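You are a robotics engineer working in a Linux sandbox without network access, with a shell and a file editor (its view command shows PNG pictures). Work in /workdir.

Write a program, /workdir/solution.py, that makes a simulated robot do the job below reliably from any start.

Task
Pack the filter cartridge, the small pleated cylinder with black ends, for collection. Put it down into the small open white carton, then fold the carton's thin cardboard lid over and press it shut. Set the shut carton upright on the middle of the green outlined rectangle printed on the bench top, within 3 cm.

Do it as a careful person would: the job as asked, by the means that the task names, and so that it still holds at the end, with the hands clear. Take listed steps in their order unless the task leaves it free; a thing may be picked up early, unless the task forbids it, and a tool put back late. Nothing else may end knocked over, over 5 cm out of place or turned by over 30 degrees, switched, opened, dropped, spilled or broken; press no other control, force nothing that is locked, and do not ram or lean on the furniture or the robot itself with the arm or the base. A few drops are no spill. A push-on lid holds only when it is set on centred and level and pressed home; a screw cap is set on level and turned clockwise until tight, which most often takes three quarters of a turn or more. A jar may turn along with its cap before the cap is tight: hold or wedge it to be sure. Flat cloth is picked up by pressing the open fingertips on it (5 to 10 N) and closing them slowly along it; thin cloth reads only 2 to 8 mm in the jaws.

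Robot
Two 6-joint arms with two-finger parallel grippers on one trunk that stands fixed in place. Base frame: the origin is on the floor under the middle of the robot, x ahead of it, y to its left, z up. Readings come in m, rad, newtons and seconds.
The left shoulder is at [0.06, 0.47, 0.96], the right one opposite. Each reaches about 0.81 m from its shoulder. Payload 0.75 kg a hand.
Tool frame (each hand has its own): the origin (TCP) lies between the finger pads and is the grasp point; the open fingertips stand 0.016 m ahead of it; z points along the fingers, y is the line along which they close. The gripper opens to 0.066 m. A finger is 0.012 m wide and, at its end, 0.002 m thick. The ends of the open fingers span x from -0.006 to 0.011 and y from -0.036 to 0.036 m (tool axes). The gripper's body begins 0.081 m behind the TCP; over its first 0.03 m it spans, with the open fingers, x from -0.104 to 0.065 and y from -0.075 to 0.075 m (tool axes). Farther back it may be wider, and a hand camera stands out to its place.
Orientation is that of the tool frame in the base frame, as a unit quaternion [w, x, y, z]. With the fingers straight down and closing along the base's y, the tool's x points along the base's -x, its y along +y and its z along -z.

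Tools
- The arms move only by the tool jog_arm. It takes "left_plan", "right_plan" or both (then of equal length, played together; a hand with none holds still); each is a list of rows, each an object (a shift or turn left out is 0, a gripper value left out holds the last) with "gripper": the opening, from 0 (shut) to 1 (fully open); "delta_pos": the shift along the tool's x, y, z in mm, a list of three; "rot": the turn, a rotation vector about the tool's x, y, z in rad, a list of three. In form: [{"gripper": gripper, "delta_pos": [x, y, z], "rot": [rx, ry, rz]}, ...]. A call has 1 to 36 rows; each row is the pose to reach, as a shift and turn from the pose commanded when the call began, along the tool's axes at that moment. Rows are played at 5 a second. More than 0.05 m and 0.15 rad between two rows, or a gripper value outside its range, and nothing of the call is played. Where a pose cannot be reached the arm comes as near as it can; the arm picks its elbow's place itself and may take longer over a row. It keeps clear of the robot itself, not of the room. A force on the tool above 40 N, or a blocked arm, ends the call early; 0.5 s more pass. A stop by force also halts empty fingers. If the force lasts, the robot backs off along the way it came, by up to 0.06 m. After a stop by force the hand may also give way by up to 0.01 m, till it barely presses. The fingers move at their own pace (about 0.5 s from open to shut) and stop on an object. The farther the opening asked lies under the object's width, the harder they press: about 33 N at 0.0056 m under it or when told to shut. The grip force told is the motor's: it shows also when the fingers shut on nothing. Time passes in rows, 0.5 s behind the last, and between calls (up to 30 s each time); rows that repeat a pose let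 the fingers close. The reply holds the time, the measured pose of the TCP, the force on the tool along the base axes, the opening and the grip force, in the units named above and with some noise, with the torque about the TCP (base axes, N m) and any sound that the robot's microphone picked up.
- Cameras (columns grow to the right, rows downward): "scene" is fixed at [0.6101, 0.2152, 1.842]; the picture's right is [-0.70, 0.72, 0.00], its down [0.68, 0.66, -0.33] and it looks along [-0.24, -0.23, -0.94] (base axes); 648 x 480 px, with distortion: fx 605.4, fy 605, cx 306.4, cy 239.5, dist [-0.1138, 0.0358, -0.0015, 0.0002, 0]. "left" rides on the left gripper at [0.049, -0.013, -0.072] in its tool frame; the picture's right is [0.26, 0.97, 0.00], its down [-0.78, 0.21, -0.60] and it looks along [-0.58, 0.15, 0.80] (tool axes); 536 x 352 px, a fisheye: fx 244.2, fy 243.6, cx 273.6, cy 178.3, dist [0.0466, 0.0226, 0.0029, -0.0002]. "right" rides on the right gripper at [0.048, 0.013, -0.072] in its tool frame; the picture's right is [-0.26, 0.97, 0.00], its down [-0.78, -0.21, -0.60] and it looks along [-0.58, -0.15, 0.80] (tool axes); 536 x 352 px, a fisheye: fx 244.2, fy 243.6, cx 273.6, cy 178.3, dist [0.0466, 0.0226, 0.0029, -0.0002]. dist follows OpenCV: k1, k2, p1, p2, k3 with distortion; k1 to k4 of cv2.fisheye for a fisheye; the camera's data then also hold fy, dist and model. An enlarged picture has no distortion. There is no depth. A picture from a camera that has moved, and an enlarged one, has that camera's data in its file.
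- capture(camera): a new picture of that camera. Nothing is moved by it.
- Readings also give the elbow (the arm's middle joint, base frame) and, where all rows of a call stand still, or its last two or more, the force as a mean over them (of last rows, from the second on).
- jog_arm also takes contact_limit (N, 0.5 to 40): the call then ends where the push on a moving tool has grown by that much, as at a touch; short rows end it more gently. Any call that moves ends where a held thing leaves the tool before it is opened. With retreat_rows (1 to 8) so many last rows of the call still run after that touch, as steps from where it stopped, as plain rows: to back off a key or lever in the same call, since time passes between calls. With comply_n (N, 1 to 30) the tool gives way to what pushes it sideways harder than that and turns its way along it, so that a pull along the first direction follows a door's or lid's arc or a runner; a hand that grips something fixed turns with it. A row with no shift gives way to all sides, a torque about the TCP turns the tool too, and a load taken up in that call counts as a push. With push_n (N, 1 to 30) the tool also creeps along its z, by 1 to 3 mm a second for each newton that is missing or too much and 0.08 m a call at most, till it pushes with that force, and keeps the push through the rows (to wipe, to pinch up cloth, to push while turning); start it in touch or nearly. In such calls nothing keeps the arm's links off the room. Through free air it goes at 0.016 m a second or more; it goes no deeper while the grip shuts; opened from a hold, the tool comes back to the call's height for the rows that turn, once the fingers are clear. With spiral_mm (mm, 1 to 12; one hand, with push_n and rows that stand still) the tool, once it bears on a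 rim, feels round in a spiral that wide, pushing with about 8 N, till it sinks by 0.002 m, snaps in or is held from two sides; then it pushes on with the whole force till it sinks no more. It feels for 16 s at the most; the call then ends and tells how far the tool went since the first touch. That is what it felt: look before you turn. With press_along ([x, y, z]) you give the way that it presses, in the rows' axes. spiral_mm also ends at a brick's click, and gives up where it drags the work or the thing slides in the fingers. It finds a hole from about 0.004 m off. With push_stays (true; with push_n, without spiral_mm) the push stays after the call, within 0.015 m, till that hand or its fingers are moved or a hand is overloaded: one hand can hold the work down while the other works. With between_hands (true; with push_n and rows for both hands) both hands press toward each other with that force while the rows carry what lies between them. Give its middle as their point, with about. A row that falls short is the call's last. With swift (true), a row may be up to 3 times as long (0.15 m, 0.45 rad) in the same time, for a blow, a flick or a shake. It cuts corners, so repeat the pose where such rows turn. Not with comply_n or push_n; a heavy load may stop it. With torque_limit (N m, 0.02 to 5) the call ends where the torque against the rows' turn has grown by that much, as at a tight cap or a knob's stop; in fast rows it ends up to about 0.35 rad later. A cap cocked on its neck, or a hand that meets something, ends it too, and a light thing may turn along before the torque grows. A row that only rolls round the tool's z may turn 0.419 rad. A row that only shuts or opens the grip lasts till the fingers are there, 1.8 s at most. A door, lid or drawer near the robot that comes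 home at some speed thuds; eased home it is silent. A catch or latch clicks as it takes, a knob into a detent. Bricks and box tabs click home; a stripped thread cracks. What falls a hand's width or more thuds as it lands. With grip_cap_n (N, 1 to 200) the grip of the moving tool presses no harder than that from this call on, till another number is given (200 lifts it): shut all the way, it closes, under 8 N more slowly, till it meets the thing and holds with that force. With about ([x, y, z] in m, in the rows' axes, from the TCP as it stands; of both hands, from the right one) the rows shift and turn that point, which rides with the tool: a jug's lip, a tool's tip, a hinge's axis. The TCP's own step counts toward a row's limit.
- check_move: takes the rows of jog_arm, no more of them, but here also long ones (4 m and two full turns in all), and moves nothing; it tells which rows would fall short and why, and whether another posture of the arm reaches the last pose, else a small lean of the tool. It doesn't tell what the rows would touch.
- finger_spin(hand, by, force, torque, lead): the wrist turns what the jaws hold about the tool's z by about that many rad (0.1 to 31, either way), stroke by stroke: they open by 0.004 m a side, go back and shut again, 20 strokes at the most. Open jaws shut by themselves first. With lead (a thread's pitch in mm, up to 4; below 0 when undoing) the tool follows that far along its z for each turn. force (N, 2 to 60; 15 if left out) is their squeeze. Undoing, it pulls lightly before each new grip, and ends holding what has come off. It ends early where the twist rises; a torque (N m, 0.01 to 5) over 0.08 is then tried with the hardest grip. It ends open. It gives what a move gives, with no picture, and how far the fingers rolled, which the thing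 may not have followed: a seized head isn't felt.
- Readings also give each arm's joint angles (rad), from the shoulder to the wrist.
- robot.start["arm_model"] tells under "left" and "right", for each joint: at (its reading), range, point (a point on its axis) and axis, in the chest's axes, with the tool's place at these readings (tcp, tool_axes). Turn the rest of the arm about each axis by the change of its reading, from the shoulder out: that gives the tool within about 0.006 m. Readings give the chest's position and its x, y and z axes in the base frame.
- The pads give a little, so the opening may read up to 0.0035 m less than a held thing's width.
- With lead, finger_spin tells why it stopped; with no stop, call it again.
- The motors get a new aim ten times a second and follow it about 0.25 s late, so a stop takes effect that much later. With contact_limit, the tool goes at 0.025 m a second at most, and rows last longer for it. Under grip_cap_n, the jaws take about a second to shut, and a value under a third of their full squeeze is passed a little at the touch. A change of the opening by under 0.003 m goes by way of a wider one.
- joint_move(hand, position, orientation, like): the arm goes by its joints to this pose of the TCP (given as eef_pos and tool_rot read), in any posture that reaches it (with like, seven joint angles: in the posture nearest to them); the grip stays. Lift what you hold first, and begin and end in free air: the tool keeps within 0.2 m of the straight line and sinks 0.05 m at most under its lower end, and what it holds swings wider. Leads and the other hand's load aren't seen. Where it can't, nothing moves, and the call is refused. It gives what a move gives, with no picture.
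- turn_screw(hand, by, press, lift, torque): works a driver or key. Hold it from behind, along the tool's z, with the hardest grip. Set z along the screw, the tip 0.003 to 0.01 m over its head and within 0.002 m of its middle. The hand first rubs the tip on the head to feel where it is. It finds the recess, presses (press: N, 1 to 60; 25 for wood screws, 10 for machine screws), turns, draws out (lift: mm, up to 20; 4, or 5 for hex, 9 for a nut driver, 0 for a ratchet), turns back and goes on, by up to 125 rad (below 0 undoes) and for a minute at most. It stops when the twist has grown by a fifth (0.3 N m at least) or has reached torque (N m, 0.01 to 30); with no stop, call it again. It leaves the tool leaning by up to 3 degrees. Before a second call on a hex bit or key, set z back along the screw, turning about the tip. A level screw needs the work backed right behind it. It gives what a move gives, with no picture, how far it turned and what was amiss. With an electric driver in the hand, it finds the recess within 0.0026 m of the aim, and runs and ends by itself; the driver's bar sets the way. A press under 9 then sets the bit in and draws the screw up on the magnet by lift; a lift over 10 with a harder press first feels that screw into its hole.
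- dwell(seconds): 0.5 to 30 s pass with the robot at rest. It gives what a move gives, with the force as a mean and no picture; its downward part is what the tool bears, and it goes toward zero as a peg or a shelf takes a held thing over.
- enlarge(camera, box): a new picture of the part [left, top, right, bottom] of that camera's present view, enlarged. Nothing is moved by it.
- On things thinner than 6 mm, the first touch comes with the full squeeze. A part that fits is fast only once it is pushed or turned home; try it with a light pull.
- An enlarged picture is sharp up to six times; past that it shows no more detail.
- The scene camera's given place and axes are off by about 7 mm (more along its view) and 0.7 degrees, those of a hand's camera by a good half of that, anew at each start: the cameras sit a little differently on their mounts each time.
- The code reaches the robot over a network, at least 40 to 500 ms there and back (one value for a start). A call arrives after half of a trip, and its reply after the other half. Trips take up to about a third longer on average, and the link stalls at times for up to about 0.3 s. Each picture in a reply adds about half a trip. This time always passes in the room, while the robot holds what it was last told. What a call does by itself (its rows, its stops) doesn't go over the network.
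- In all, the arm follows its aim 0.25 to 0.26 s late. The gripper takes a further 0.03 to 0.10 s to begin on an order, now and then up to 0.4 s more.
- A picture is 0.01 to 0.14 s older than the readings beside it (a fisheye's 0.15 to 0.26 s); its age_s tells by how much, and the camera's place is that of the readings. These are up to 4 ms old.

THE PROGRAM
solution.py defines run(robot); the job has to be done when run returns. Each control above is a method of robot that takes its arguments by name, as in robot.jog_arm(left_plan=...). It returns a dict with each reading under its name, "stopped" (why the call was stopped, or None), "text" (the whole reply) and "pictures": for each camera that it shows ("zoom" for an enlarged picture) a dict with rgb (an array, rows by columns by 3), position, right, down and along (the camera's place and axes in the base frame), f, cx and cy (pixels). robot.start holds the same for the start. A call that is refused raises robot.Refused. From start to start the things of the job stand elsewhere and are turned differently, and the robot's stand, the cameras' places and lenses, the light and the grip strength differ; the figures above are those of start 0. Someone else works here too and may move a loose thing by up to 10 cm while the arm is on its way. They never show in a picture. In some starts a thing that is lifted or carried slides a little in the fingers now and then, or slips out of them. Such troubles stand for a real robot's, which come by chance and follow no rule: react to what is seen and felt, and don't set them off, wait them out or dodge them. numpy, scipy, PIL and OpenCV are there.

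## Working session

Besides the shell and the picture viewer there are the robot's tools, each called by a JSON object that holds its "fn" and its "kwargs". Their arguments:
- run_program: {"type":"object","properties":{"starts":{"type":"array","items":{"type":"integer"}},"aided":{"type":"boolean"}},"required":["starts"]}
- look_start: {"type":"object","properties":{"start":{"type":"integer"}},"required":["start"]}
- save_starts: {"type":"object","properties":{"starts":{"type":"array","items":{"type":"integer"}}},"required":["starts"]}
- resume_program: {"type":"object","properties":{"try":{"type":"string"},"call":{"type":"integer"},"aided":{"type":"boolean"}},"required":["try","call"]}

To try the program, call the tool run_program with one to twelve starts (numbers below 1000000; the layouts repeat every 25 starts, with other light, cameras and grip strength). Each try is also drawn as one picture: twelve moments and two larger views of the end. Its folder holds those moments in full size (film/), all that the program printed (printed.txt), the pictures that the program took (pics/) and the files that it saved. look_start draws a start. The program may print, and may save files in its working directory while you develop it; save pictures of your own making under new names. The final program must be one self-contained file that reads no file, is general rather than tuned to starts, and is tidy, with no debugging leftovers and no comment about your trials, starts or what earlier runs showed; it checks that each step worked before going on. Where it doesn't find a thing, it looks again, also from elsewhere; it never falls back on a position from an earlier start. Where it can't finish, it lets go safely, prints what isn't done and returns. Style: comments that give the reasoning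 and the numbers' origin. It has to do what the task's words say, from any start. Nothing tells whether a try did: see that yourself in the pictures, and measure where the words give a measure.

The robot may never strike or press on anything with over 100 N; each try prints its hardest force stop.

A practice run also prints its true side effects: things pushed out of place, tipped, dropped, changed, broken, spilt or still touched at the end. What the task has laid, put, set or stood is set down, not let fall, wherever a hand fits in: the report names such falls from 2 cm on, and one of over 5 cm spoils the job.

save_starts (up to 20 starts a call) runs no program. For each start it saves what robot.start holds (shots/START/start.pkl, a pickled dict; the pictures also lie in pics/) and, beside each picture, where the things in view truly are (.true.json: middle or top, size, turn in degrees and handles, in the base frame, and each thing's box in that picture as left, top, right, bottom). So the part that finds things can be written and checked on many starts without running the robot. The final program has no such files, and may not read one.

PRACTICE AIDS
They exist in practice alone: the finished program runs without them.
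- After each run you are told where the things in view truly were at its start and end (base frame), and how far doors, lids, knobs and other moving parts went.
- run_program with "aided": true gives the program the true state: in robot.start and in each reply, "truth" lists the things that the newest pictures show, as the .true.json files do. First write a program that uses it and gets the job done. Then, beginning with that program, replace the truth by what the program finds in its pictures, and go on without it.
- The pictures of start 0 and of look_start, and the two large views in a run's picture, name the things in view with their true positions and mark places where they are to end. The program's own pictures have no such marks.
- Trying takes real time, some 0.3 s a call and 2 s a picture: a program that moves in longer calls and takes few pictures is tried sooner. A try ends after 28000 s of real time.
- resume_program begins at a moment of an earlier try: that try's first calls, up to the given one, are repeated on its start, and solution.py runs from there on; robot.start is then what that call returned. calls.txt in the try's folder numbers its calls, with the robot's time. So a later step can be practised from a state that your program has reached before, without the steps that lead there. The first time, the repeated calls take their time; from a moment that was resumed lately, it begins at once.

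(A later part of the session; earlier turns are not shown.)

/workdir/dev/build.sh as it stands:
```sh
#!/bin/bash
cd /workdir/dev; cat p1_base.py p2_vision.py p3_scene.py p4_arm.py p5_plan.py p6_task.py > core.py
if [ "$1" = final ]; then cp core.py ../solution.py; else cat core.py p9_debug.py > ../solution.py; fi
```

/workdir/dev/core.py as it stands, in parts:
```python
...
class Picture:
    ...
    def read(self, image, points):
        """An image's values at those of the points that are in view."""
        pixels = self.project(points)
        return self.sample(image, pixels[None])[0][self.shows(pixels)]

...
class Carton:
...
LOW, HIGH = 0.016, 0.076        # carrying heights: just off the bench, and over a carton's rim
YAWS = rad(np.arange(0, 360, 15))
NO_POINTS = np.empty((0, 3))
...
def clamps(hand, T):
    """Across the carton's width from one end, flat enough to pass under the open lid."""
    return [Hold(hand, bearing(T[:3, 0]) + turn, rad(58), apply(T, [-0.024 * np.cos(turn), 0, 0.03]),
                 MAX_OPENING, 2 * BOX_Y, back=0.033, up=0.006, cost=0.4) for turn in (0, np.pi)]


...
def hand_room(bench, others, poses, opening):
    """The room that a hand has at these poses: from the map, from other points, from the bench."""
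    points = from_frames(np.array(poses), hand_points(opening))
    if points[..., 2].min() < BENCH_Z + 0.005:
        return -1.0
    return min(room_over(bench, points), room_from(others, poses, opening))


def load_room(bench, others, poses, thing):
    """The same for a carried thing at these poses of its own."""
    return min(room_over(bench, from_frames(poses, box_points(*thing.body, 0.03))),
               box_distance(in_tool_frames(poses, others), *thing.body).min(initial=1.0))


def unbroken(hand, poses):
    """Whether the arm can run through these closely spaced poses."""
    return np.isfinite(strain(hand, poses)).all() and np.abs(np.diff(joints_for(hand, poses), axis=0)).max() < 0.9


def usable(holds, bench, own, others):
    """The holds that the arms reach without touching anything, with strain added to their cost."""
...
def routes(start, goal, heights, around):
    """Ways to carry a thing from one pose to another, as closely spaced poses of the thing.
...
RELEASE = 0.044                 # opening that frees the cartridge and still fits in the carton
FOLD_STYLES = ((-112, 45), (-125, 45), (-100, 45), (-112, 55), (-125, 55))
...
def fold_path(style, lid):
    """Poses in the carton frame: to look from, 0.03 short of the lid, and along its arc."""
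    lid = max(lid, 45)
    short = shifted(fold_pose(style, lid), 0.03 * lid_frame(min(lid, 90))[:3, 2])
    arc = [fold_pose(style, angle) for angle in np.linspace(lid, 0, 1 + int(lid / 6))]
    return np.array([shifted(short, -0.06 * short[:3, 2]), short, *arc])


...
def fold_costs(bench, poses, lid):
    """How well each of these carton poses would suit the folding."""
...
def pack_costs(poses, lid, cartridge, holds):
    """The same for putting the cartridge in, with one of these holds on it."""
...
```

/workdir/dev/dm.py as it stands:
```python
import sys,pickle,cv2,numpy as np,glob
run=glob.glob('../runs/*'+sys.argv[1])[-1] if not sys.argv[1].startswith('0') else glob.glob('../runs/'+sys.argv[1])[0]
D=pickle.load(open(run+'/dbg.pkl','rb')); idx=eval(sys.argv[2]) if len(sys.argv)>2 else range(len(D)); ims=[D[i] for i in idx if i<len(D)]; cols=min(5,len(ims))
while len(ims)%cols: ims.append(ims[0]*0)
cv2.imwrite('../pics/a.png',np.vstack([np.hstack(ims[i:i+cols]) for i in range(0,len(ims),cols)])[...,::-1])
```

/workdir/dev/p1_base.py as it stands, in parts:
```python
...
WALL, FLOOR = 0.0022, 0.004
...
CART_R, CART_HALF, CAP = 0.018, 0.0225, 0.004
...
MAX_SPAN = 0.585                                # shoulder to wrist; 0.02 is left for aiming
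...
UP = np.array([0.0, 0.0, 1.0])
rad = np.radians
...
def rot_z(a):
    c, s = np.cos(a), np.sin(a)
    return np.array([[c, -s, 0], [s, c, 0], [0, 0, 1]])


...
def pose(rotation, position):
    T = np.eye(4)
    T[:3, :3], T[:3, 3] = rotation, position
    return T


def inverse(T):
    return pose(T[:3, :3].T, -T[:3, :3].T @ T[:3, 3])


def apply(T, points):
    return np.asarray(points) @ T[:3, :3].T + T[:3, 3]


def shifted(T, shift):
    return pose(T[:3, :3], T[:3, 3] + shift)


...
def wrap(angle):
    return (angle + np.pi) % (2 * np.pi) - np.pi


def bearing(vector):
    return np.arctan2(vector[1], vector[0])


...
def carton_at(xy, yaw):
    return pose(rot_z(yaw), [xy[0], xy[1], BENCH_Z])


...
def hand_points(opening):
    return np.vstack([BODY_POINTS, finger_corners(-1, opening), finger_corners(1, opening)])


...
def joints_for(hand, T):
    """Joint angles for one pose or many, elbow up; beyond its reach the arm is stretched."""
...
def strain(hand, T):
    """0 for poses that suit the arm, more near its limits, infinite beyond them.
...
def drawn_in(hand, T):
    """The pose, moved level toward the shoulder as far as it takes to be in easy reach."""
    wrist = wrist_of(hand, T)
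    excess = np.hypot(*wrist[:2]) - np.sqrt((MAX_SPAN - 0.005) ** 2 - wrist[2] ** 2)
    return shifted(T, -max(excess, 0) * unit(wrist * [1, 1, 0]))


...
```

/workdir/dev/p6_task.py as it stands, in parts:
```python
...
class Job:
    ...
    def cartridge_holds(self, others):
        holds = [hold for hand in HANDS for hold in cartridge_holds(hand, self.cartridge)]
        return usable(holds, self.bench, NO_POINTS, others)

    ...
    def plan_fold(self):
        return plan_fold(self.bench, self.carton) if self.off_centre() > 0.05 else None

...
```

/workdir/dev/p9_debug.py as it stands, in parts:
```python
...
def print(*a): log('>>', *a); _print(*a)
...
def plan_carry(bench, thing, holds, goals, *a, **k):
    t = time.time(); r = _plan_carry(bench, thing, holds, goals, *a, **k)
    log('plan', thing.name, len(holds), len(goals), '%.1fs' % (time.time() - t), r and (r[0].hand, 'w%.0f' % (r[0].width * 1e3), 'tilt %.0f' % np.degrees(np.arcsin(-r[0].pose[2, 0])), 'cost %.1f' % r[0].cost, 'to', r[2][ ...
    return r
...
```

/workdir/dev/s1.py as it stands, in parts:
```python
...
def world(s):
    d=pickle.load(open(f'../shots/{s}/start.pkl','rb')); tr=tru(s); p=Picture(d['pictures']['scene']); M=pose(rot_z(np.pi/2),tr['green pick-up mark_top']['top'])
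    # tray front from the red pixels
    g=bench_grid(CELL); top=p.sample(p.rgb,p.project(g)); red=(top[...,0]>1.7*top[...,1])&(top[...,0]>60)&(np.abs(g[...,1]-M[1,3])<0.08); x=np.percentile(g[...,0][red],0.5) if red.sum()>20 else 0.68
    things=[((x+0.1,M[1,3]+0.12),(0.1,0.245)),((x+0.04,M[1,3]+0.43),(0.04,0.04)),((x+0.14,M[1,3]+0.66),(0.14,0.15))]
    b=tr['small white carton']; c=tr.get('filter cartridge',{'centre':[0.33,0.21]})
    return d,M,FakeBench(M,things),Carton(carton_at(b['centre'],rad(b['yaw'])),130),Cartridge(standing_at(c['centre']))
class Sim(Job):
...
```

```bash
cd /workdir/dev && export OMP_NUM_THREADS=1 OPENBLAS_NUM_THREADS=1 && python - <<'E'
import re
s=open('p1_base.py').read()
s=s.replace("np.sqrt((MAX_SPAN - 0.005) ** 2 - wrist[2] ** 2)","np.sqrt(max((MAX_SPAN - 0.005) ** 2 - wrist[2] ** 2, 0.01))")
open('p1_base.py','w').write(s)
E
./build.sh && time python s1.py "range(25)"
```

```text
0 (0.51,0.08,-58) k(0.50,0.20) CARTO l w2 t30 c0.2 n20 h16 ->(0.54,0.38,-90) | IN l w36 t10 c0.0 n16 h16 | CARTO l w2 t-30 c0.2 n18 h16 ->(0.52,0.10,165) | CARTO l w60 t58 c0.4 n15 h76 ->(0.50,0.02,90) | FOLD c0.4 0.0 deliver 90 n10 5s
1 (0.30,0.05,-74) k(0.39,0.15) CARTO l w2 t-15 c0.2 n22 h16 ->(0.36,0.04,75) | IN l w36 t-15 c0.2 n9 h76  | FOLD c0.5 0.0 deliver 75 n14 5s
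2 (0.43,-0.00,-57) k(0.38,0.24) CARTO l w2 t45 c0.3 n10 h16 ->(0.46,0.10,15) | CARTO l w2 t15 c0.2 n8 h16 ->(0.46,0.12,75) | IN l w36 t-15 c0.6 n17 h76  | FOLD c0.4 0.0 deliver 60 n18 7s
3 (0.52,0.08,60) k(0.55,0.32) CARTO r w60 t58 c0.9 n8 h16 ->(0.44,0.14,75) | IN l w36 t-15 c0.3 n17 h16  | FOLD c0.4 0.0 deliver 75 n11 3s
4 (0.31,0.03,-96) k(0.40,0.16) CARTO l w2 t-15 c0.4 n12 h16 ->(0.36,0.02,0) | CARTO r w2 t30 c0.3 n10 h16 ->(0.36,0.04,75) | IN l w36 t-15 c0.1 n10 h76  | FOLD c0.6 0.0 deliver 60 n16 8s
5 (0.34,0.14,-30) k(0.35,0.31) CARTO l w2 t0 c0.2 n7 h16 ->(0.40,0.10,15) | CARTO l w2 t15 c0.2 n9 h16 ->(0.44,0.12,75) | IN l w36 t-15 c0.1 n19 h76  | FOLD c0.4 0.0 deliver 75 n15 14s
6 (0.35,0.11,-167) k(0.41,0.20) CARTO l w2 t0 c0.2 n12 h16 ->(0.36,0.06,90) | IN l w36 t-15 c0.1 n15 h1 | FOLD c0.4 0.0 deliver 75 n15 6s
7 (0.38,0.12,-24) k(0.36,0.23) CARTO l w2 t0 c0.2 n7 h16 ->(0.36,0.06,0) | CARTO l w2 t15 c0.2 n6 h16 ->(0.40,0.06,15) | CARTO l w2 t15 c0.2 n6 h16 ->(0.36,0.04,0) | CARTO l w2 t15 c0.2 n5 h16 ->(0.38,0.06,15) | CARTO l w2 t15 c0.2 n5 h16 ->(0.36,0.04,0) | CARTO l w2 t15 c0.2 n5 h16 ->(0.38,0.06,15) | CARTO l w2 t15 c0.3 n10 h16 ->(0.36,0.08,90) | IN l w36 t-15 c0.1 n14 h16 28s
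8 (0.41,0.13,89) k(0.27,0.06) CARTO l w2 t-15 c0.2 n7 h16 ->(0.36,0.18,90) | IN l w36 t-15 c0.1 n16 h16 | FOLD c0.4 0.0 deliver 75 n21 8s
9 (0.37,-0.06,-111) k(0.40,0.18) CARTO l w2 t-45 c0.2 n22 h76 ->(0.40,0.32,-90) | CARTO l w2 t-15 c0.2 n21 h76 ->(0.40,0.06,75) | IN l w36 t-15 c0.6 n14 h76 - | FOLD c0.5 0.0 deliver 60 n17 9s
10 (0.45,-0.06,62) k(0.45,0.16) CARTO r w60 t58 c0.6 n14 h16 ->(0.52,0.08,30) | CARTO l w2 t-15 c1.5 n14 h16 ->(0.54,0.28,30) | IN l w36 t-8 c0.0 n14 h16 | CARTO l w2 t15 c0.2 n11 h16 ->(0.50,0.14,45) | FOLD c0.6 0.0 deliver 0 n21 6s
11 (0.45,0.15,89) k(0.31,0.24) IN l w36 t-15 c0.1 n16 h76 | FOLD c2.0 0.0 NO-DELIVER | CARTO l w60 t58 c1.1 n20 h16 ->(0.36,-0.17,90) 3s
12 (0.49,0.19,-3) k(0.33,0.17) CARTO l w2 t15 c0.2 n7 h16 ->(0.48,0.12,30) | IN l w36 t-15 c0.1 n16 h76 | FOLD c0.4 0.0 deliver 15 n16 5s
13 (0.42,0.06,-22) k(0.46,0.14) CARTO l w2 t30 c0.2 n19 h16 ->(0.46,0.32,0) | IN l w36 t-15 c0.1 n15 h1 | CARTO l w2 t-15 c0.2 n16 h16 ->(0.46,0.08,15) | FOLD c0.4 0.0 deliver -15 n16 5s
14 (0.35,-0.03,98) k(0.32,0.22) CARTO l w2 t30 c0.2 n9 h16 ->(0.36,0.08,105) | IN l w36 t-15 c0.1 n14 h16 | FOLD c0.4 0.0 deliver 75 n18 5s
15 (0.45,-0.00,-118) k(0.36,0.26) CARTO l w2 t45 c1.2 n15 h16 ->(0.40,0.08,15) | CARTO l w2 t15 c0.2 n5 h16 ->(0.36,0.06,0) | CARTO l w2 t0 c0.2 n5 h16 ->(0.38,0.08,15) | CARTO l w2 t0 c0.2 n5 h16 ->(0.36,0.06,0) | CARTO l w2 t0 c0.2 n5 h16 ->(0.38,0.08,15) | CARTO l w2 t0 c0.2 n5 h16 ->(0.36,0.06,0) | CARTO l w2 t15 c0.2 n6 h16 ->(0.40,0.08,15) | CARTO l w2 t-15 c0.2 n6 h16 ->(0.36,0.06,0) 31s
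16 (0.47,0.03,-171) k(0.40,0.13) CARTO l w2 t-45 c0.2 n17 h76 ->(0.46,0.30,-165) | IN l w36 t0 c0.0 n20 h16 | CARTO l w2 t0 c0.2 n13 h16 ->(0.40,0.14,90) | FOLD c0.4 0.0 deliver 75 n16 6s
17 (0.42,0.13,-113) k(0.33,0.21) CARTO l w2 t0 c0.2 n16 h16 ->(0.36,0.08,105) | IN l w36 t-15 c0.1 n14 h16 | FOLD c0.5 0.0 deliver 90 n16 6s
18 (0.32,-0.07,81) k(0.29,0.18) CARTO l w2 t-45 c0.2 n10 h16 ->(0.36,0.06,90) | IN l w36 t-15 c0.3 n15 h1 | FOLD c0.4 0.0 deliver 60 n20 4s
19 (0.45,0.11,-18) k(0.35,0.21) CARTO l w2 t15 c0.2 n7 h16 ->(0.40,0.06,15) | CARTO l w2 t15 c0.2 n6 h16 ->(0.44,0.10,15) | CARTO l w2 t15 c0.2 n6 h16 ->(0.40,0.06,15) | CARTO l w2 t15 c0.2 n6 h16 ->(0.44,0.10,15) | CARTO l w2 t15 c0.2 n6 h16 ->(0.40,0.06,15) | CARTO l w2 t15 c0.2 n6 h16 ->(0.44,0.10,15) | CARTO l w2 t15 c0.2 n6 h16 ->(0.40,0.06,15) | CARTO l w2 t15 c0.2 n6 h16 ->(0.44,0.10,15) 26s
20 (0.48,-0.01,-130) k(0.40,0.12) CARTO l w2 t30 c1.1 n17 h16 ->(0.46,0.26,-105) | IN l w36 t0 c0.0 n15 h16  | CARTO l w2 t0 c0.2 n19 h16 ->(0.46,0.14,75) | FOLD c0.4 0.0 deliver 60 n19 5s
21 (0.42,0.08,119) k(0.28,0.02) CARTO l w2 t15 c0.2 n7 h16 ->(0.40,0.14,90) | CARTO l w2 t0 c0.1 n7 h16 ->(0.36,0.16,45) | IN l w36 t-8 c0.0 n19 h16  | FOLD c0.4 0.0 deliver 15 n20 10s
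22 (0.38,-0.05,-135) k(0.33,0.22) CARTO l w2 t30 c0.9 n14 h16 ->(0.40,0.12,105) | IN l w36 t-15 c0.3 n15 h16 | FOLD c0.8 0.0 deliver 105 n15 5s
23 (0.30,0.07,-5) k(0.33,0.15) CARTO l w2 t15 c0.2 n10 h16 ->(0.36,0.02,75) | IN l w36 t-15 c0.5 n15 h76  | FOLD c0.5 0.0 deliver 75 n12 4s
24 (0.35,-0.01,-175) k(0.34,0.20) CARTO l w2 t30 c0.2 n12 h16 ->(0.40,0.08,90) | IN l w36 t-15 c0.4 n15 h16 | FOLD c0.4 0.0 deliver 75 n13 4s
22 25 [ 0  0  0 12  8  2  0  0  3]
real	1m52.010s
user	3m37.581s
sys	0m0.292s
```

{"fn": "run_program", "kwargs": {"starts": [18], "aided": true}}

```text
start 18: the program ran to its end; ended at 187 s after 131 calls; force stops 0; side effects: none; picture: runs/011_start18/film.png
truly, at the start (base frame, m): filter cartridge middle [0.295, 0.178, 0.955], turned 17.0 degrees; small white carton top [0.322, -0.065, 0.934], turned 81.0 degrees; small white carton lid middle [0.272, -0.057, 1.016], turned to 130.0 degrees (shut 0.0, open 150.0); small white carton middle [0.322, -0.065, 0.96], turned 81.0 degrees; green pick-up mark top [0.365, -0.265, 0.93], turned -90.0 degrees; round dummy cheese middle [0.543, 0.44, 0.963], turned -90.0 degrees; tall white dummy cheese middle [0.518, 0.59, 0.959], turned -90.0 degrees; undersized dummy cheese middle [0.558, -0.21, 0.947], turned -90.0 degrees; reject tray middle [0.558, -0.25, 0.955], turned -90.0 degrees; wire rack middle [0.593, 0.37, 0.936], turned -89.0 degrees; pass tray middle [0.558, -0.01, 0.955], turned -90.0 degrees; top right drawer middle [0.429, -0.095, 0.798], slid to 0.0 (shut 0.0, open 0.38); round dummy cheese middle [0.643, 0.435, 0.962], turned -60.0 degrees; round dummy cheese middle [0.568, 0.035, 0.954], turned -90.0 degrees; ash grey dummy cheese middle [0.528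, 0.165, 0.947], turned -90.0 degrees
truly, at the end (base frame, m): small white carton top [0.367, -0.271, 0.934], turned 60.0 degrees; small white carton lid middle [0.369, -0.272, 0.992], turned to -0.0 degrees (shut 0.0, open 150.0); small white carton middle [0.367, -0.271, 0.96], turned 60.0 degrees; green pick-up mark top [0.365, -0.265, 0.93], turned -90.0 degrees; round dummy cheese middle [0.543, 0.44, 0.963], turned -90.0 degrees; tall white dummy cheese middle [0.518, 0.59, 0.959], turned -90.0 degrees; wire rack middle [0.593, 0.37, 0.936], turned -89.0 degrees; reject tray middle [0.558, -0.25, 0.955], turned -90.0 degrees; round dummy cheese middle [0.643, 0.435, 0.962], turned -60.0 degrees; undersized dummy cheese middle [0.558, -0.21, 0.947], turned -90.0 degrees; ash grey dummy cheese middle [0.528, 0.165, 0.947], turned -90.0 degrees
truly, parts that move: small white carton lid turns from 0 (shut) to 150 (open) degrees: 130 at the start, -0 to 131.7 on the way, -0 at the end; top right drawer slides from 0 (shut) to 380 (open) mm: 0 at the start, 0 to 0 on the way, 0 at the end; second right drawer slides from 0 (shut) to 380 (open) mm: 0 at the start, 0 to 0 on the way, 0 at the end
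Moving the carton with the right hand.
Looking again: the right hand does not find the carton where it was.
Moving the carton with the right hand.
Putting the cartridge in with the left hand.
Folding the lid over.
Setting the carton on the rectangle.
Done: the shut carton stands 5 mm from the rectangle's middle.
```

```bash
cd /workdir/dev && export OMP_NUM_THREADS=1 OPENBLAS_NUM_THREADS=1 && cat > d1.py <<'E'
import sys
sys.argv=['x']
exec(open('s1.py').read().split("if __name__")[0])
for s,xy,yaw in ((19,(0.40,0.06),15),(19,(0.44,0.10),15),(7,(0.36,0.06),0),(15,(0.38,0.08),15)):
    d,M,B,C,K=world(s); C=Carton(carton_at(xy,rad(yaw)),130); J=Sim(B,M,C,K)
    goals=np.array([C.pose@pose(rot_z(y),(FLOOR+CART_HALF)*UP) for y in YAWS])
    holds=J.cartridge_holds(C.points)
    p=plan_carry(B,K,holds,goals,np.zeros(24),C,into=True)
    print(s,len(holds),p is not None,J.plan_fold() is not None, fold_costs(B,C.pose[None],130),pack_costs(C.pose[None],130,K,J.cartridge_holds(NO_POINTS)))
    h=usable(clamps("right", C.pose)[:1], B, C.points, NO_POINTS); print(len(h))
    if h:
        holder = apply(h[0].pose, hand_points(h[0].width))
        for st in FOLD_STYLES:
            path=C.pose@fold_path(st,130); print(st,unbroken('left',path),hand_room(B,holder,path,0),strain('left',path).max())
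E
python d1.py
```

```text
19 150 False True [0.] [0.4]
1
(-112, 45) True 0.02399797471526168 0.0
(-125, 45) True 0.03383485255572535 0.0
(-100, 45) True 0.0121540461629287 0.0
(-112, 55) True 0.0296195573554955 0.0
(-125, 55) True 0.03507808357941618 0.0
19 143 False True [0.12] [0.52]
1
(-112, 45) True 0.023997974715261675 0.0
(-125, 45) True 0.03383485255572535 0.0
(-100, 45) True 0.012154046162928693 0.0
(-112, 55) True 0.029619557355495492 0.0
(-125, 55) True 0.03200000151991844 0.0
7 148 False True [0.02] [0.17]
1
(-112, 45) True 0.02399797471526168 0.0
(-125, 45) True 0.033834852555725374 0.0
(-100, 45) True 0.012154046162928707 0.0
(-112, 55) True 0.029619557355495506 0.0
(-125, 55) True 0.035078083579416205 0.0
15 163 False True [0.] [0.05]
1
(-112, 45) True 0.023997974715261675 0.0
(-125, 45) True 0.03383485255572535 0.0
(-100, 45) True 0.012154046162928693 0.0
(-112, 55) True 0.029619557355495492 0.0
(-125, 55) True 0.03507808357941618 0.0
```

```bash
cd /workdir/dev && cut -c1-230 ../runs/011_start18/log.txt; python dm.py 011_start18 "range(0,25)"
```

```text
  2.7 fit_lid 0 130 0.69
  2.7 fit_cart 1 bench True 0.74 1.00
  2.7 SURVEY carton [315.1 -69.1] 81 130 cart [289.  175.2] True packed False shut False mark [ 358.1 -274.8] {'tridge': ([0.295, 0.178, 0.955], 17.0, 0), 'on lid': 130.0, 'carton': ([0.322, -0.065, 0.96], 81.0, 0)}
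  2.7 plan cartridge 182 24 0.3s None
  2.7 plan carton 63 57 0.1s ('right', 'w2', 'tilt -30', 'cost 0.2', 'to', array([340.,  40.]), '90', 'n', 9, 'h 16')
  2.7 >> Moving the carton with the right hand.
 18.1 lens right 0.70 [ 1.4 -5.2  3.5]
 18.1 aim 2 right carton True 0.75 d [2.8 6.4 1.8] shift [-8.8 -3.3 -0. ] twist [-1.  -3.3  2.3]
 20.7 grip right at [ 323.7 -133.3 1081.3] err [-1.9  0.4 -3.5] F [-3 -3  1] op 24.4 
 22.6 go right at [ 340.1  -93.6 1018. ] err [-0.3 -0.2 -1.9] F [-1 -3  4] op 24.4 
 22.6 settle right at [ 340.1  -93.6 1018. ] err [-0.3 -0.2 -1.9] F [-1 -3  4] op 24.4 
 23.8 aim 3 right carton False 0.12 d [-8.2  1.5  5.7] shift [-8.8 -3.3 -0. ] twist [-1.  -3.3  2.3]
 23.8 >> Looking again: the right hand does not find the carton where it was.
 30.4 grip right at [ 288.4 -475.3 1165.6] err [-2.8 -2.   5.6] F [ 4  2 -3] op 66.0 
 30.4 fit_lid 4 0 0.19
 30.4 fit_lid 5 130 0.73
 30.4 fit_cart 6 bench True 0.73 1.00
 30.4 SURVEY carton [ 320.2 -140.5] 62 130 cart [288.9 175.3] True packed False shut False mark [ 358.1 -274.8] {'tridge': ([0.295, 0.178, 0.955], 17.0, 0), 'on lid': 130.0, 'carton': ([0.327, -0.136, 0.96], 62.0, 0)}
 30.4 plan cartridge 182 24 0.1s None
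 30.4 plan carton 67 57 0.1s ('right', 'w2', 'tilt -30', 'cost 0.2', 'to', array([340.,  40.]), '90', 'n', 13, 'h 16')
 30.4 >> Moving the carton with the right hand.
 45.9 lens right 0.74 [ 1.4 -5.3  3.7]
 45.9 aim 7 right carton True 0.76 d [-5.9  4.7  1.1] shift [-8.9 -3.   0.9] twist [-1.9 -3.3  2.4]
 48.4 grip right at [ 316.3 -202.9 1083.2] err [-2.4  1.6 -2.6] F [-2 -1  1] op 24.4 
 50.3 go right at [ 334.3 -172.7 1019.2] err [-2.1 -1.  -0.6] F [1 0 7] op 24.4 
 50.3 settle right at [ 334.3 -172.7 1019.2] err [-2.1 -1.  -0.6] F [1 0 7] op 24.4 
 51.5 aim 8 right carton True 0.64 d [ 0.1  0.5 -0. ] shift [-8.  -4.2  0.5] twist [-1.4 -2.7  2.6]
 54.1 go right at [ 334.6 -171.5  987.5] err [-1.8  0.2 -0.3] F [2 0 6] op 24.4 
 55.4 grip right at [ 334.5 -171.2  986.7] err [-1.9  0.5 -1.1] F [0 0 6] op 2.1 
 60.5 go right at [ 365.8   21.1 1001.6] err [-1.2  1.5 -1.1] F [-14 -17  -6] op 1.8 
 60.5 settle right at [ 365.8   21.1 1001.6] err [-1.2  1.5 -1.1] F [-14 -17  -6] op 1.8 
 62.0 go right at [365.8  22.6 987.1] err [-1.2  3.   4.4] F [ 9 10 16] op 2.1 
 63.3 grip right at [365.1  21.3 980.7] err [-1.9  1.7 -2. ] F [3 2 6] op 23.9 
 64.8 go right at [ 367.3   20.7 1008.6] err [ 0.3  1.1 -6.1] F [ 2  0 -8] op 23.9 
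 70.8 grip right at [ 288.9 -475.7 1162.3] err [-3.1 -1.5  1.8] F [9 2 6] op 65.8 
 70.8 fit_lid 9 130 0.67
 70.8 fit_cart 10 bench True 0.72 1.00
 70.8 SURVEY carton [333.2  36.7] 89 130 cart [288.9 175.3] True packed False shut False mark [ 358.1 -274.8] {'tridge': ([0.295, 0.178, 0.955], 17.0, 0), 'on lid': 131.6, 'carton': ([0.34, 0.042, 0.96], 89.0, 0)}
 70.8 plan cartridge 159 24 1.0s ('left', 'w36', 'tilt -15', 'cost 0.1', 'to', array([333.2,  36.7]), '-1', 'n', 15, 'h 16')
 70.8 >> Putting the cartridge in with the left hand.
 79.8 lens left 0.64 [-0.3 -0.5 -1.8]
 79.8 aim 11 left cartridge True 0.72 d [ 3.9 -2.9 -2.9] shift [-4.8 -0.6  2.7] twist [ 0.5 -0.3  5. ]
 82.8 go left at [ 285.6  175.1 1010.8] err [-0.4 -0.1  0.6] F [ 1 -2  7] op 66.0 
 82.8 settle left at [ 285.6  175.1 1010.8] err [-0.4 -0.1  0.6] F [ 1 -2  7] op 66.0 
 84.0 lens left 0.74 [-0.4 -0.3 -1.5]
 84.0 aim 12 left cartridge True 0.65 d [-0.3 -0.9  0.6] shift [-4.4 -0.4  2.1] twist [ 1.2 -0.2  5. ]
 87.3 go left at [286.3 176.3 972.5] err [0.2 1.1 0.3] F [ 0 -1  8] op 66.0 
 89.1 grip left at [286.9 175.9 971.1] err [ 0.8  0.7 -1.1] F [-1  1  4] op 32.4 
 95.0 go left at [ 331.2   36.6 1050.7] err [-0.  -0.8 -0.4] F [-10  21 -11] op 32.4 
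 95.0 settle left at [ 331.2   36.6 1050.7] err [-0.  -0.8 -0.4] F [-10  21 -11] op 32.4 
 96.1 in_hand 13 0.57 [ 0.1 -0.1 -0.6] [0.1 0.1 0. ]
 96.1 aim 14 left carton True 0.66 d [ 3.1  2.6 -0.2] shift [-3.1 -0.7  2.5] twist [0.4 1.9 0.2]
 98.3 go left at [ 331.    36.9 1042.2] err [-0.3 -0.5 -1.4] F [ 2 -4  8] op 32.4 
 98.3 settle left at [ 331.    36.9 1042.2] err [-0.3 -0.5 -1.4] F [ 2 -4  8] op 32.4 
 99.5 in_hand 15 0.55 [-0.3 -0.2 -0.1] [0.2 0.  0. ]
 99.5 aim 16 left carton True 0.57 d [-2.5 -0.7  2. ] shift [-5.6 -1.6  0.4] twist [ 1.2 -0.7  0.3]
101.4 go left at [ 331.7   36.9 1043.7] err [ 0.2 -0.3 -0.4] F [-11  20 -10] op 32.4 
104.5 go left at [333.7  37.5 973.3] err [2.2 0.3 0.2] F [  6 -13  16] op 32.4 
106.6 grip left at [333.8  37.3 974.1] err [2.3 0.1 1. ] F [ 2 -5  3] op 44.4 
108.9 go left at [ 332.2   35.8 1029. ] err [ 0.7 -1.4 -6.1] F [-7 13 -8] op 44.4 
115.0 grip left at [ 292.   468.  1162.2] err [-2.4 -0.4  1.8] F [-2  1 -1] op 66.0 
115.0 fit_lid 17 130 0.68
115.0 fit_cart 18 inside True 0.70 0.71
115.0 SURVEY carton [333.5  36.5] 89 130 cart [336.4  37.1] True packed True shut False mark [ 358.1 -274.8] {'tridge': ([0.342, 0.042, 0.959], 21.0, 0), 'on lid': 131.6, 'carton': ([0.34, 0.041, 0.96], 89.0, 0)}
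115.0 >> Folding the lid over.
121.3 lens right 0.72 [ 1.4 -5.3  3.7]
121.3 aim 19 right carton True 0.65 d [-1.9  1.2  1.4] shift [-7.  -5.2 -0.7] twist [-0.1 -2.5  2.1]
124.3 go right at [332.9 -36.  970.6] err [ 1.2 -1.9 -3.8] F [2 1 6] op 65.8 
127.0 settle right at [330.6 -34.3 974.6] err [-1.1 -0.2  0.2] F [12 10 -4] op 65.8 
128.2 lens right 0.77 [ 1.  -5.8  3.5]
128.2 aim 20 right carton True 0.67 d [ 1.8 -0.5  2. ] shift [-9.3 -4.3 -2.1] twist [-0.6 -2.7  1.9]
130.1 go right at [332.4 -34.7 978.2] err [ 0.7 -0.6  3.7] F [-10  -7   0] op 65.8 
133.9 settle right at [330.5 -34.4 971.8] err [-1.2 -0.3 -2.7] F [12  9 -3] op 65.8 
135.1 aim 21 right carton True 0.68 d [-0.1 -0.1 -0.2] shift [-9.5 -4.5 -2.4] twist [-0.3 -2.7  1.6]
136.7 go right at [331.  -32.4 976. ] err [-0.7  1.7  1.6] F [-6 -3 -4] op 65.8 
137.9 settle right at [331.7 -34.2 974. ] err [-0.  -0.1 -0.4] F [8 6 0] op 65.8 
139.1 aim 22 right carton True 0.68 d [-0.5 -0.5 -0.4] shift [-9.6 -4.3 -2.5] twist [ 0.1 -2.8  1.1]
141.6 go right at [332.8  -1.4 967.8] err [ 0.2 -0.3 -0.7] F [ -9 -11   1] op 65.8 
143.1 grip right at [332.9  -0.2 967.3] err [ 0.3  0.9 -1.2] F [-8 -8  1] op 58.2 
148.8 lens left 0.61 [-0.4 -0.3 -1.5]
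148.8 aim 23 left carton True 0.55 d [-1.8 -0.8 -1.8] shift [-1.4 -3.3  5. ] twist [0.9 0.9 0.1]
151.5 grip left at [ 184.5   60.8 1079.1] err [-2.1 -0.9 -1.8] F [0 4 2] op 0.0 
153.2 go left at [ 220.7   46.9 1032.2] err [-0.7  0.5 -1.7] F [-1 -3  6] op 0.0 
153.2 settle left at [ 220.7   46.9 1032.2] err [-0.7  0.5 -1.7] F [-1 -3  6] op 0.0 
158.8   ! jog_arm None ['heard: click']
158.8 go left at [ 343.4   42.8 1015.5] err [ 0.7 -0.7  9.2] F [ 0 -5 14] op 0.0 click
160.1 go left at [ 345.4   40.8 1015. ] err [ 2.7 -2.7 20.7] F [ 2 -6 21] op 0.0 click
161.8 go left at [ 342.5   43.9 1038. ] err [-0.2  0.4 -3.3] F [ 0 -1 -8] op 0.0 click
163.0 fit_lid 24 0 0.66
169.6 grip left at [ 296.6  466.4 1169.7] err [-2.  -0.3  4.7] F [ 3 -1 -2] op 66.0 click
169.6 plan carton 1 24 0.0s ('right', 'w60', 'tilt 58', 'cost 0.4', 'to', array([ 358.1, -274.8]), '60', 'n', 19, 'h 16')
169.6 >> Setting the carton on the rectangle.
177.1 go right at [ 338.9 -308.   985.7] err [-1.2 -1.2  2.4] F [12  4 -2] op 58.2 
177.1 settle right at [ 338.9 -308.   985.7] err [-1.2 -1.2  2.4] F [12  4 -2] op 58.2 
178.8 go right at [ 342.2 -307.9  966.8] err [ 2.1 -1.1  3.5] F [ 0 -4 11] op 58.2 
180.1 grip right at [ 341.4 -308.7  963.3] err [ 1.3 -1.9 -0. ] F [ 1 -2  5] op 66.0 
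181.8 go right at [ 323.2 -335.8  972.6] err [-0.1 -0.6  3.3] F [12  2 -3] op 66.0 
186.2 fit_lid 25 0 0.69
186.2 SURVEY carton [ 359.9 -279.5] 60 0 cart [ 359.9 -279.5] True packed True shut True mark [ 358.1 -274.8] {'tridge': ([0.37, -0.272, 0.959], -8.0, 0), 'on lid': -0.0, 'carton': ([0.367, -0.271, 0.96], 60.0, 0)}
186.2 >> Done: the shut carton stands 5 mm from the rectangle's middle.
```

View /workdir/runs/011_start18/film.png

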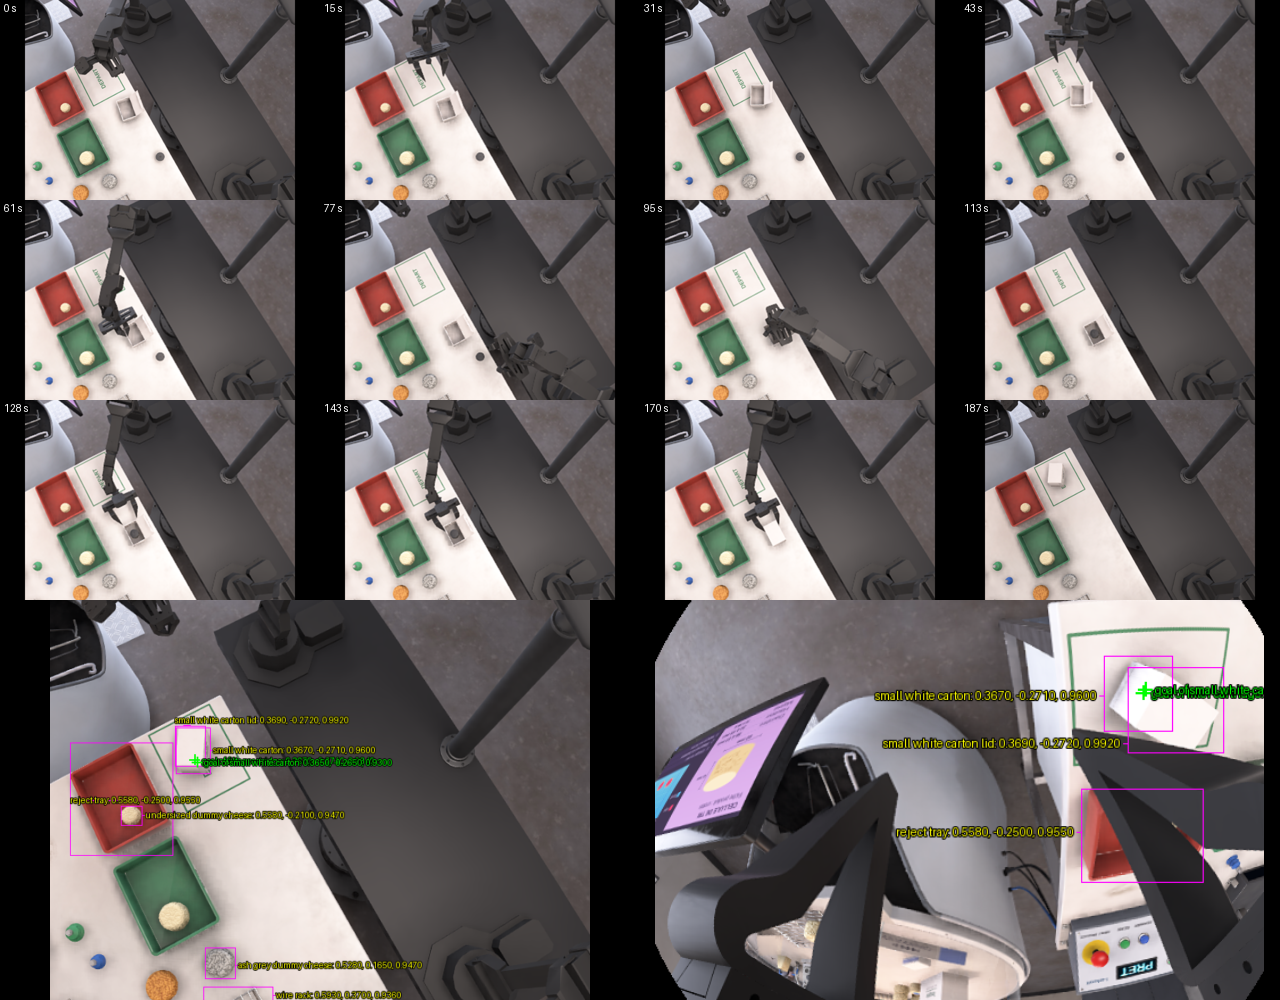

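View /workdir/pics/a.png

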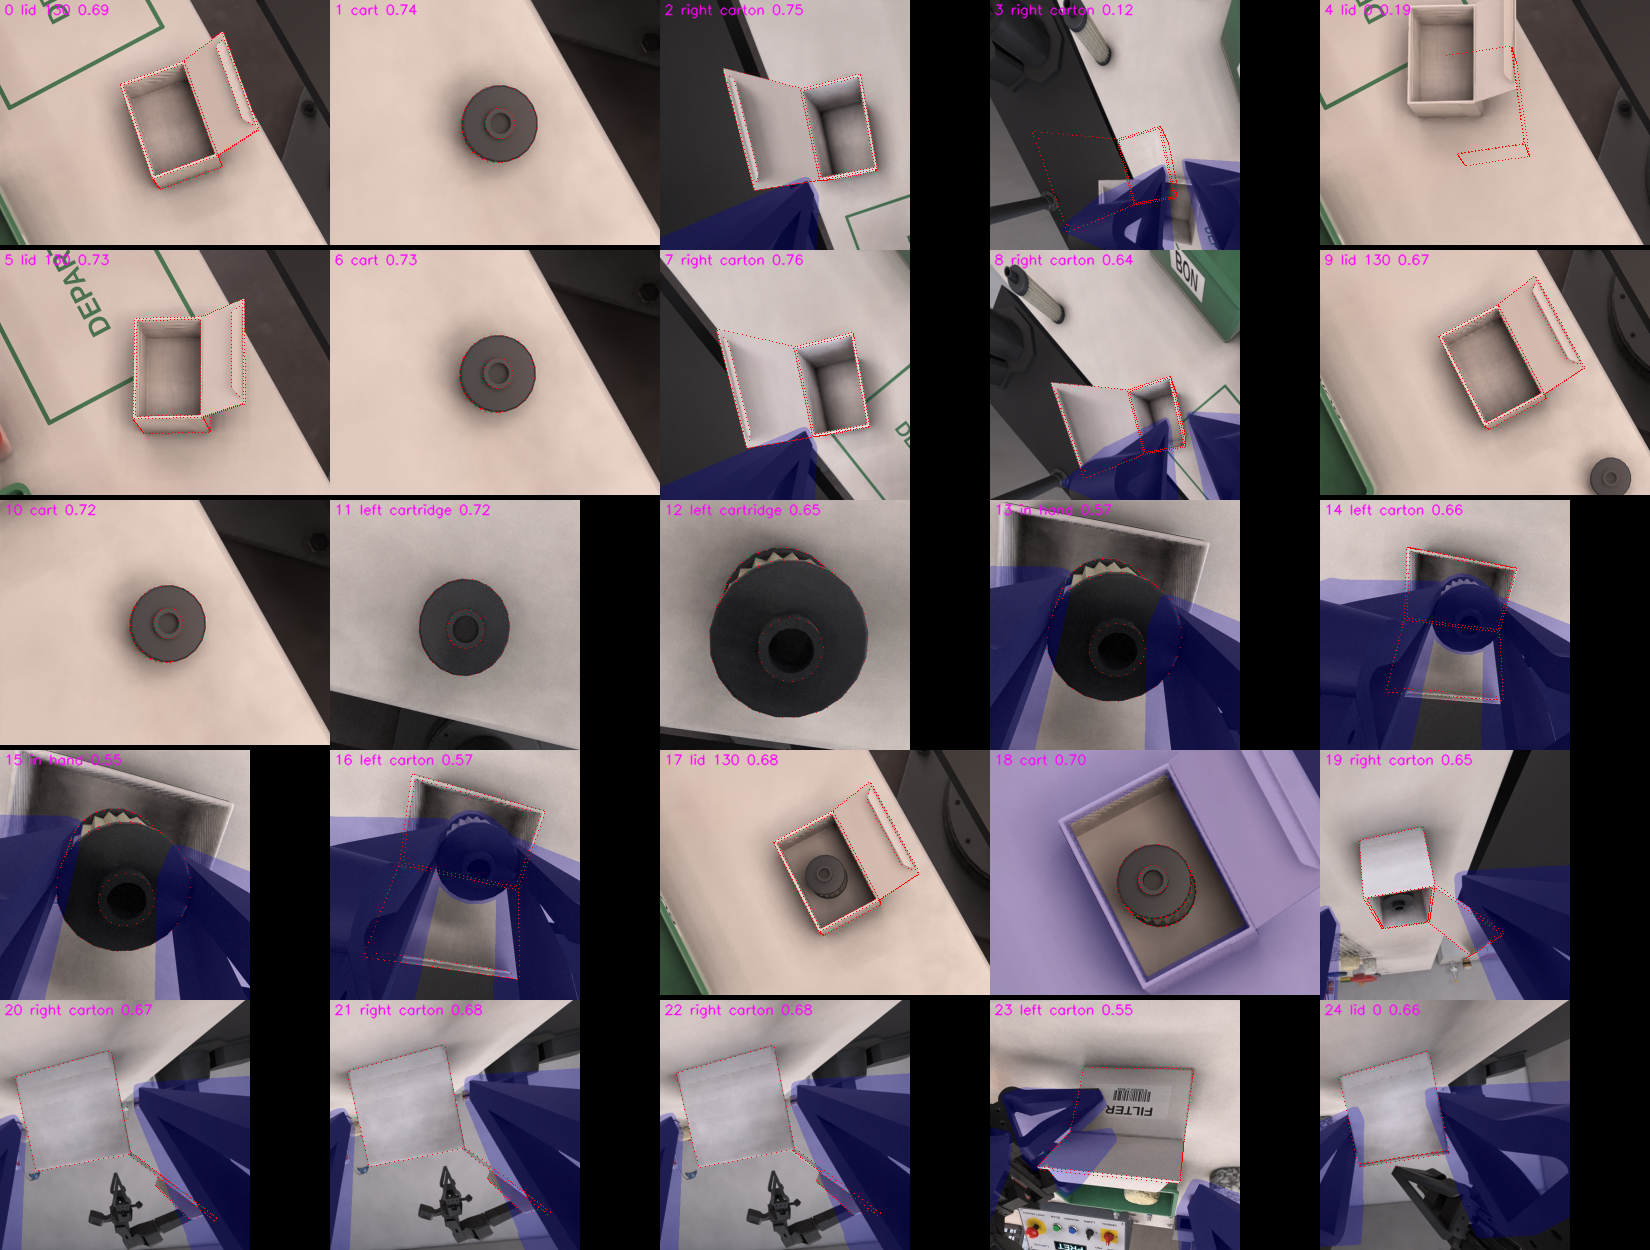

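```bash
cd /workdir/dev && export OMP_NUM_THREADS=1 OPENBLAS_NUM_THREADS=1 && cat > d1.py <<'E'
import sys
sys.argv=['x']
exec(open('s1.py').read().split("if __name__")[0])
from collections import Counter
for s,xy,yaw in ((19,(0.40,0.06),15),(7,(0.36,0.06),0),(11,None,None),(1,(0.36,0.04),75),(2,(0.46,0.12),75)):
    d,M,B,C,K=world(s)
    if xy: C=Carton(carton_at(xy,rad(yaw)),130)
    J=Sim(B,M,C,K)
    goals=np.array([C.pose@pose(rot_z(y),(FLOOR+CART_HALF)*UP) for y in YAWS])
    holds=J.cartridge_holds(C.points); others=C.points
    grips = [inverse(K.pose) @ hold.pose for hold in holds]
    lifted = goals + pose(np.eye(3), (HIGH) * UP) - np.eye(4)
    rows=[]
    for hold, grip in zip(holds, grips):
        roll = np.abs(joints_for(hold.hand, goals @ grip) - joints_for(hold.hand, hold.pose))[:, 3:].sum(axis=1)
        c=hold.cost + 0.08 * roll+ np.maximum(strain(hold.hand, goals @ grip), strain(hold.hand, lifted @ grip))
        for g,cc in zip(goals,c):
            end=g@grip
            if np.isfinite(cc) and hand_room(B,others,[end,shifted(end,0.06*UP)],RELEASE)>0.003: rows.append((cc,hold,grip,g))
    rows.sort(key=lambda r:r[0]); print(s,len(rows))
    for cc,hold,grip,g in rows[:6]:
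        out=[]
        for H in ((LOW,HIGH),(HIGH,HIGH)):
          for route in list(routes(K.pose,g,H,C.pose[:3,3]))[:7]:
            out.append('x' if not unbroken(hold.hand,route@grip) else '%d/%d'%(1e3*hand_room(B,others,route@grip,hold.width),1e3*load_room(B,others,route,K)))
        print('  %.2f'%cc,hold.hand,'tilt %.0f'%np.degrees(np.arcsin(-hold.pose[2,0])),'hd %.0f'%np.degrees(bearing(hold.pose[:3,1])-np.pi/2),'-> %.0f'%np.degrees(wrap(bearing((g@grip)[:3,1])-np.pi/2-bearing(C.pose[:3,0]))),' '.join(out))
E
python d1.py
```

```text
19 35
  0.26 left tilt -15 hd -255 -> 90 -2/-16 -8/-11 -1/-14 -3/-15 -7/-1 -5/8 x 0/-16 0/-16 -1/-14 -3/-15 2/-1 0/3 x
  0.28 left tilt -15 hd 90 -> 90 -6/-16 -10/-11 -1/-14 -3/-15 -6/-1 -8/5 x 0/-16 -1/-16 -1/-14 -3/-15 2/-1 0/4 x
  0.30 left tilt -15 hd 75 -> 90 -8/-16 -10/-11 -1/-14 -2/-15 -2/0 -9/4 x 0/-16 -1/-16 -1/-14 -2/-15 1/0 0/4 x
  0.32 left tilt -15 hd 60 -> 90 -10/-16 x -1/-14 -2/-15 0/-1 -10/4 x -1/-16 x -1/-14 -1/-15 4/-1 0/3 x
  0.33 left tilt -15 hd -240 -> 90 -6/-16 -10/-11 -2/-14 -3/-15 -8/-1 x x 0/-16 -1/-16 -2/-14 -3/-15 3/-1 x x
  0.35 left tilt -15 hd 45 -> 90 -10/-17 x -1/-14 -3/-15 -1/-2 -10/4 x -1/-17 x -1/-14 -1/-15 7/-2 0/2 x
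7 57
  0.07 left tilt -15 hd -255 -> 90 -3/-16 -10/-17 -2/-17 -9/-9 -6/-10 x -10/6 -1/-16 -1/-16 -2/-17 -2/-9 0/-10 x 0/-4
  0.09 left tilt -15 hd 90 -> 90 -1/-16 -10/-17 -2/-17 -9/-8 -9/-11 x -9/8 -1/-16 -1/-16 -2/-17 -2/-8 0/-11 x 0/-3
  0.10 left tilt -15 hd -240 -> 90 -6/-16 x -2/-17 -9/-9 -3/-10 x -9/5 -1/-16 x -2/-17 -2/-9 0/-10 x 0/-5
  0.11 left tilt -15 hd 75 -> 90 -3/-16 -10/-17 -2/-17 -6/-8 -10/-11 x -8/7 -1/-16 -2/-16 -2/-17 -2/-8 0/-11 x 0/-3
  0.14 left tilt -15 hd 60 -> 90 -7/-16 -10/-17 -2/-17 -3/-9 -10/-12 x -10/5 -2/-16 -2/-16 -2/-17 -2/-9 0/-12 x 0/-3
  0.16 left tilt -15 hd 45 -> 90 -8/-17 -10/-17 -2/-17 -2/-10 -10/-12 x -10/4 -2/-17 -1/-16 -2/-17 -2/-10 0/-12 x -1/-4
11 62
  0.08 left tilt -15 hd -195 -> 90 -5/-17 -10/-16 -5/-8 -2/-16 11/11 -8/-9 -3/-3 0/-17 0/-17 -1/-8 -2/-16 23/11 0/-9 14/11
  0.08 left tilt -15 hd -180 -> 90 -9/-17 -10/-16 -8/-7 -2/-16 10/14 -8/-9 -3/-3 0/-17 0/-17 -1/-7 -2/-16 28/14 0/-9 12/14
  0.10 left tilt -15 hd -165 -> 90 -9/-17 -10/-16 -10/-8 -2/-16 11/10 -7/-9 -6/-3 0/-17 -1/-17 -1/-8 -2/-16 24/10 0/-9 13/11
  0.12 left tilt -15 hd -150 -> 90 -10/-17 -10/-16 -10/-9 -2/-17 5/9 -4/-9 -10/-3 -1/-17 -2/-17 -1/-9 -2/-17 23/9 0/-9 10/11
  0.14 left tilt -15 hd -135 -> 90 -10/-17 -10/-16 -10/-9 -2/-17 0/9 -1/-9 -9/-3 -2/-17 -2/-17 0/-9 -2/-17 19/9 0/-9 14/9
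  0.17 left tilt -15 hd -120 -> 90 -10/-17 x -10/-9 -2/-17 -1/10 -2/-10 -9/-3 -2/-17 x 0/-9 -2/-17 23/10 0/-10 15/11
1 38
  0.37 left tilt -15 hd -105 -> 90 -4/-7 x 0/4 0/11 -10/-16 x -10/-16 34/10 x 30/4 34/11 -3/-16 x -2/-16
  0.42 left tilt -15 hd -195 -> 90 0/-6 0/-9 16/8 15/11 -7/-16 x -10/-16 35/11 35/11 25/8 33/11 -1/-16 x -3/-16
  0.56 left tilt -15 hd 30 -> 90 x x x x x x x x x x x x x x
  0.56 left tilt -15 hd 15 -> 90 x x x x x x x x x x x x x x
  0.57 left tilt -15 hd 45 -> 90 x x x x x x x x x x x x x x
  0.59 left tilt -15 hd 60 -> 90 x x x x x x x x x x x x x x
2 32
  0.26 left tilt -15 hd -195 -> 90 -10/-15 -10/-16 -1/-16 13/8 -2/-16 9/11 -9/-2 -1/-13 -1/-10 -1/-16 24/8 -2/-16 23/11 -3/-16
  0.58 left tilt -15 hd 60 -> 90 x x x x x x x x x x x x x x
  0.60 left tilt -15 hd 75 -> 90 x x x x x x x x x x x x x x
  0.62 left tilt -15 hd 90 -> 90 x x x x x x x x x x x x x x
  0.64 left tilt -15 hd -255 -> 90 x x x x x x x x x x x x x x
  0.67 left tilt -15 hd -240 -> 90 x x x x x x x x x x x x x x
```

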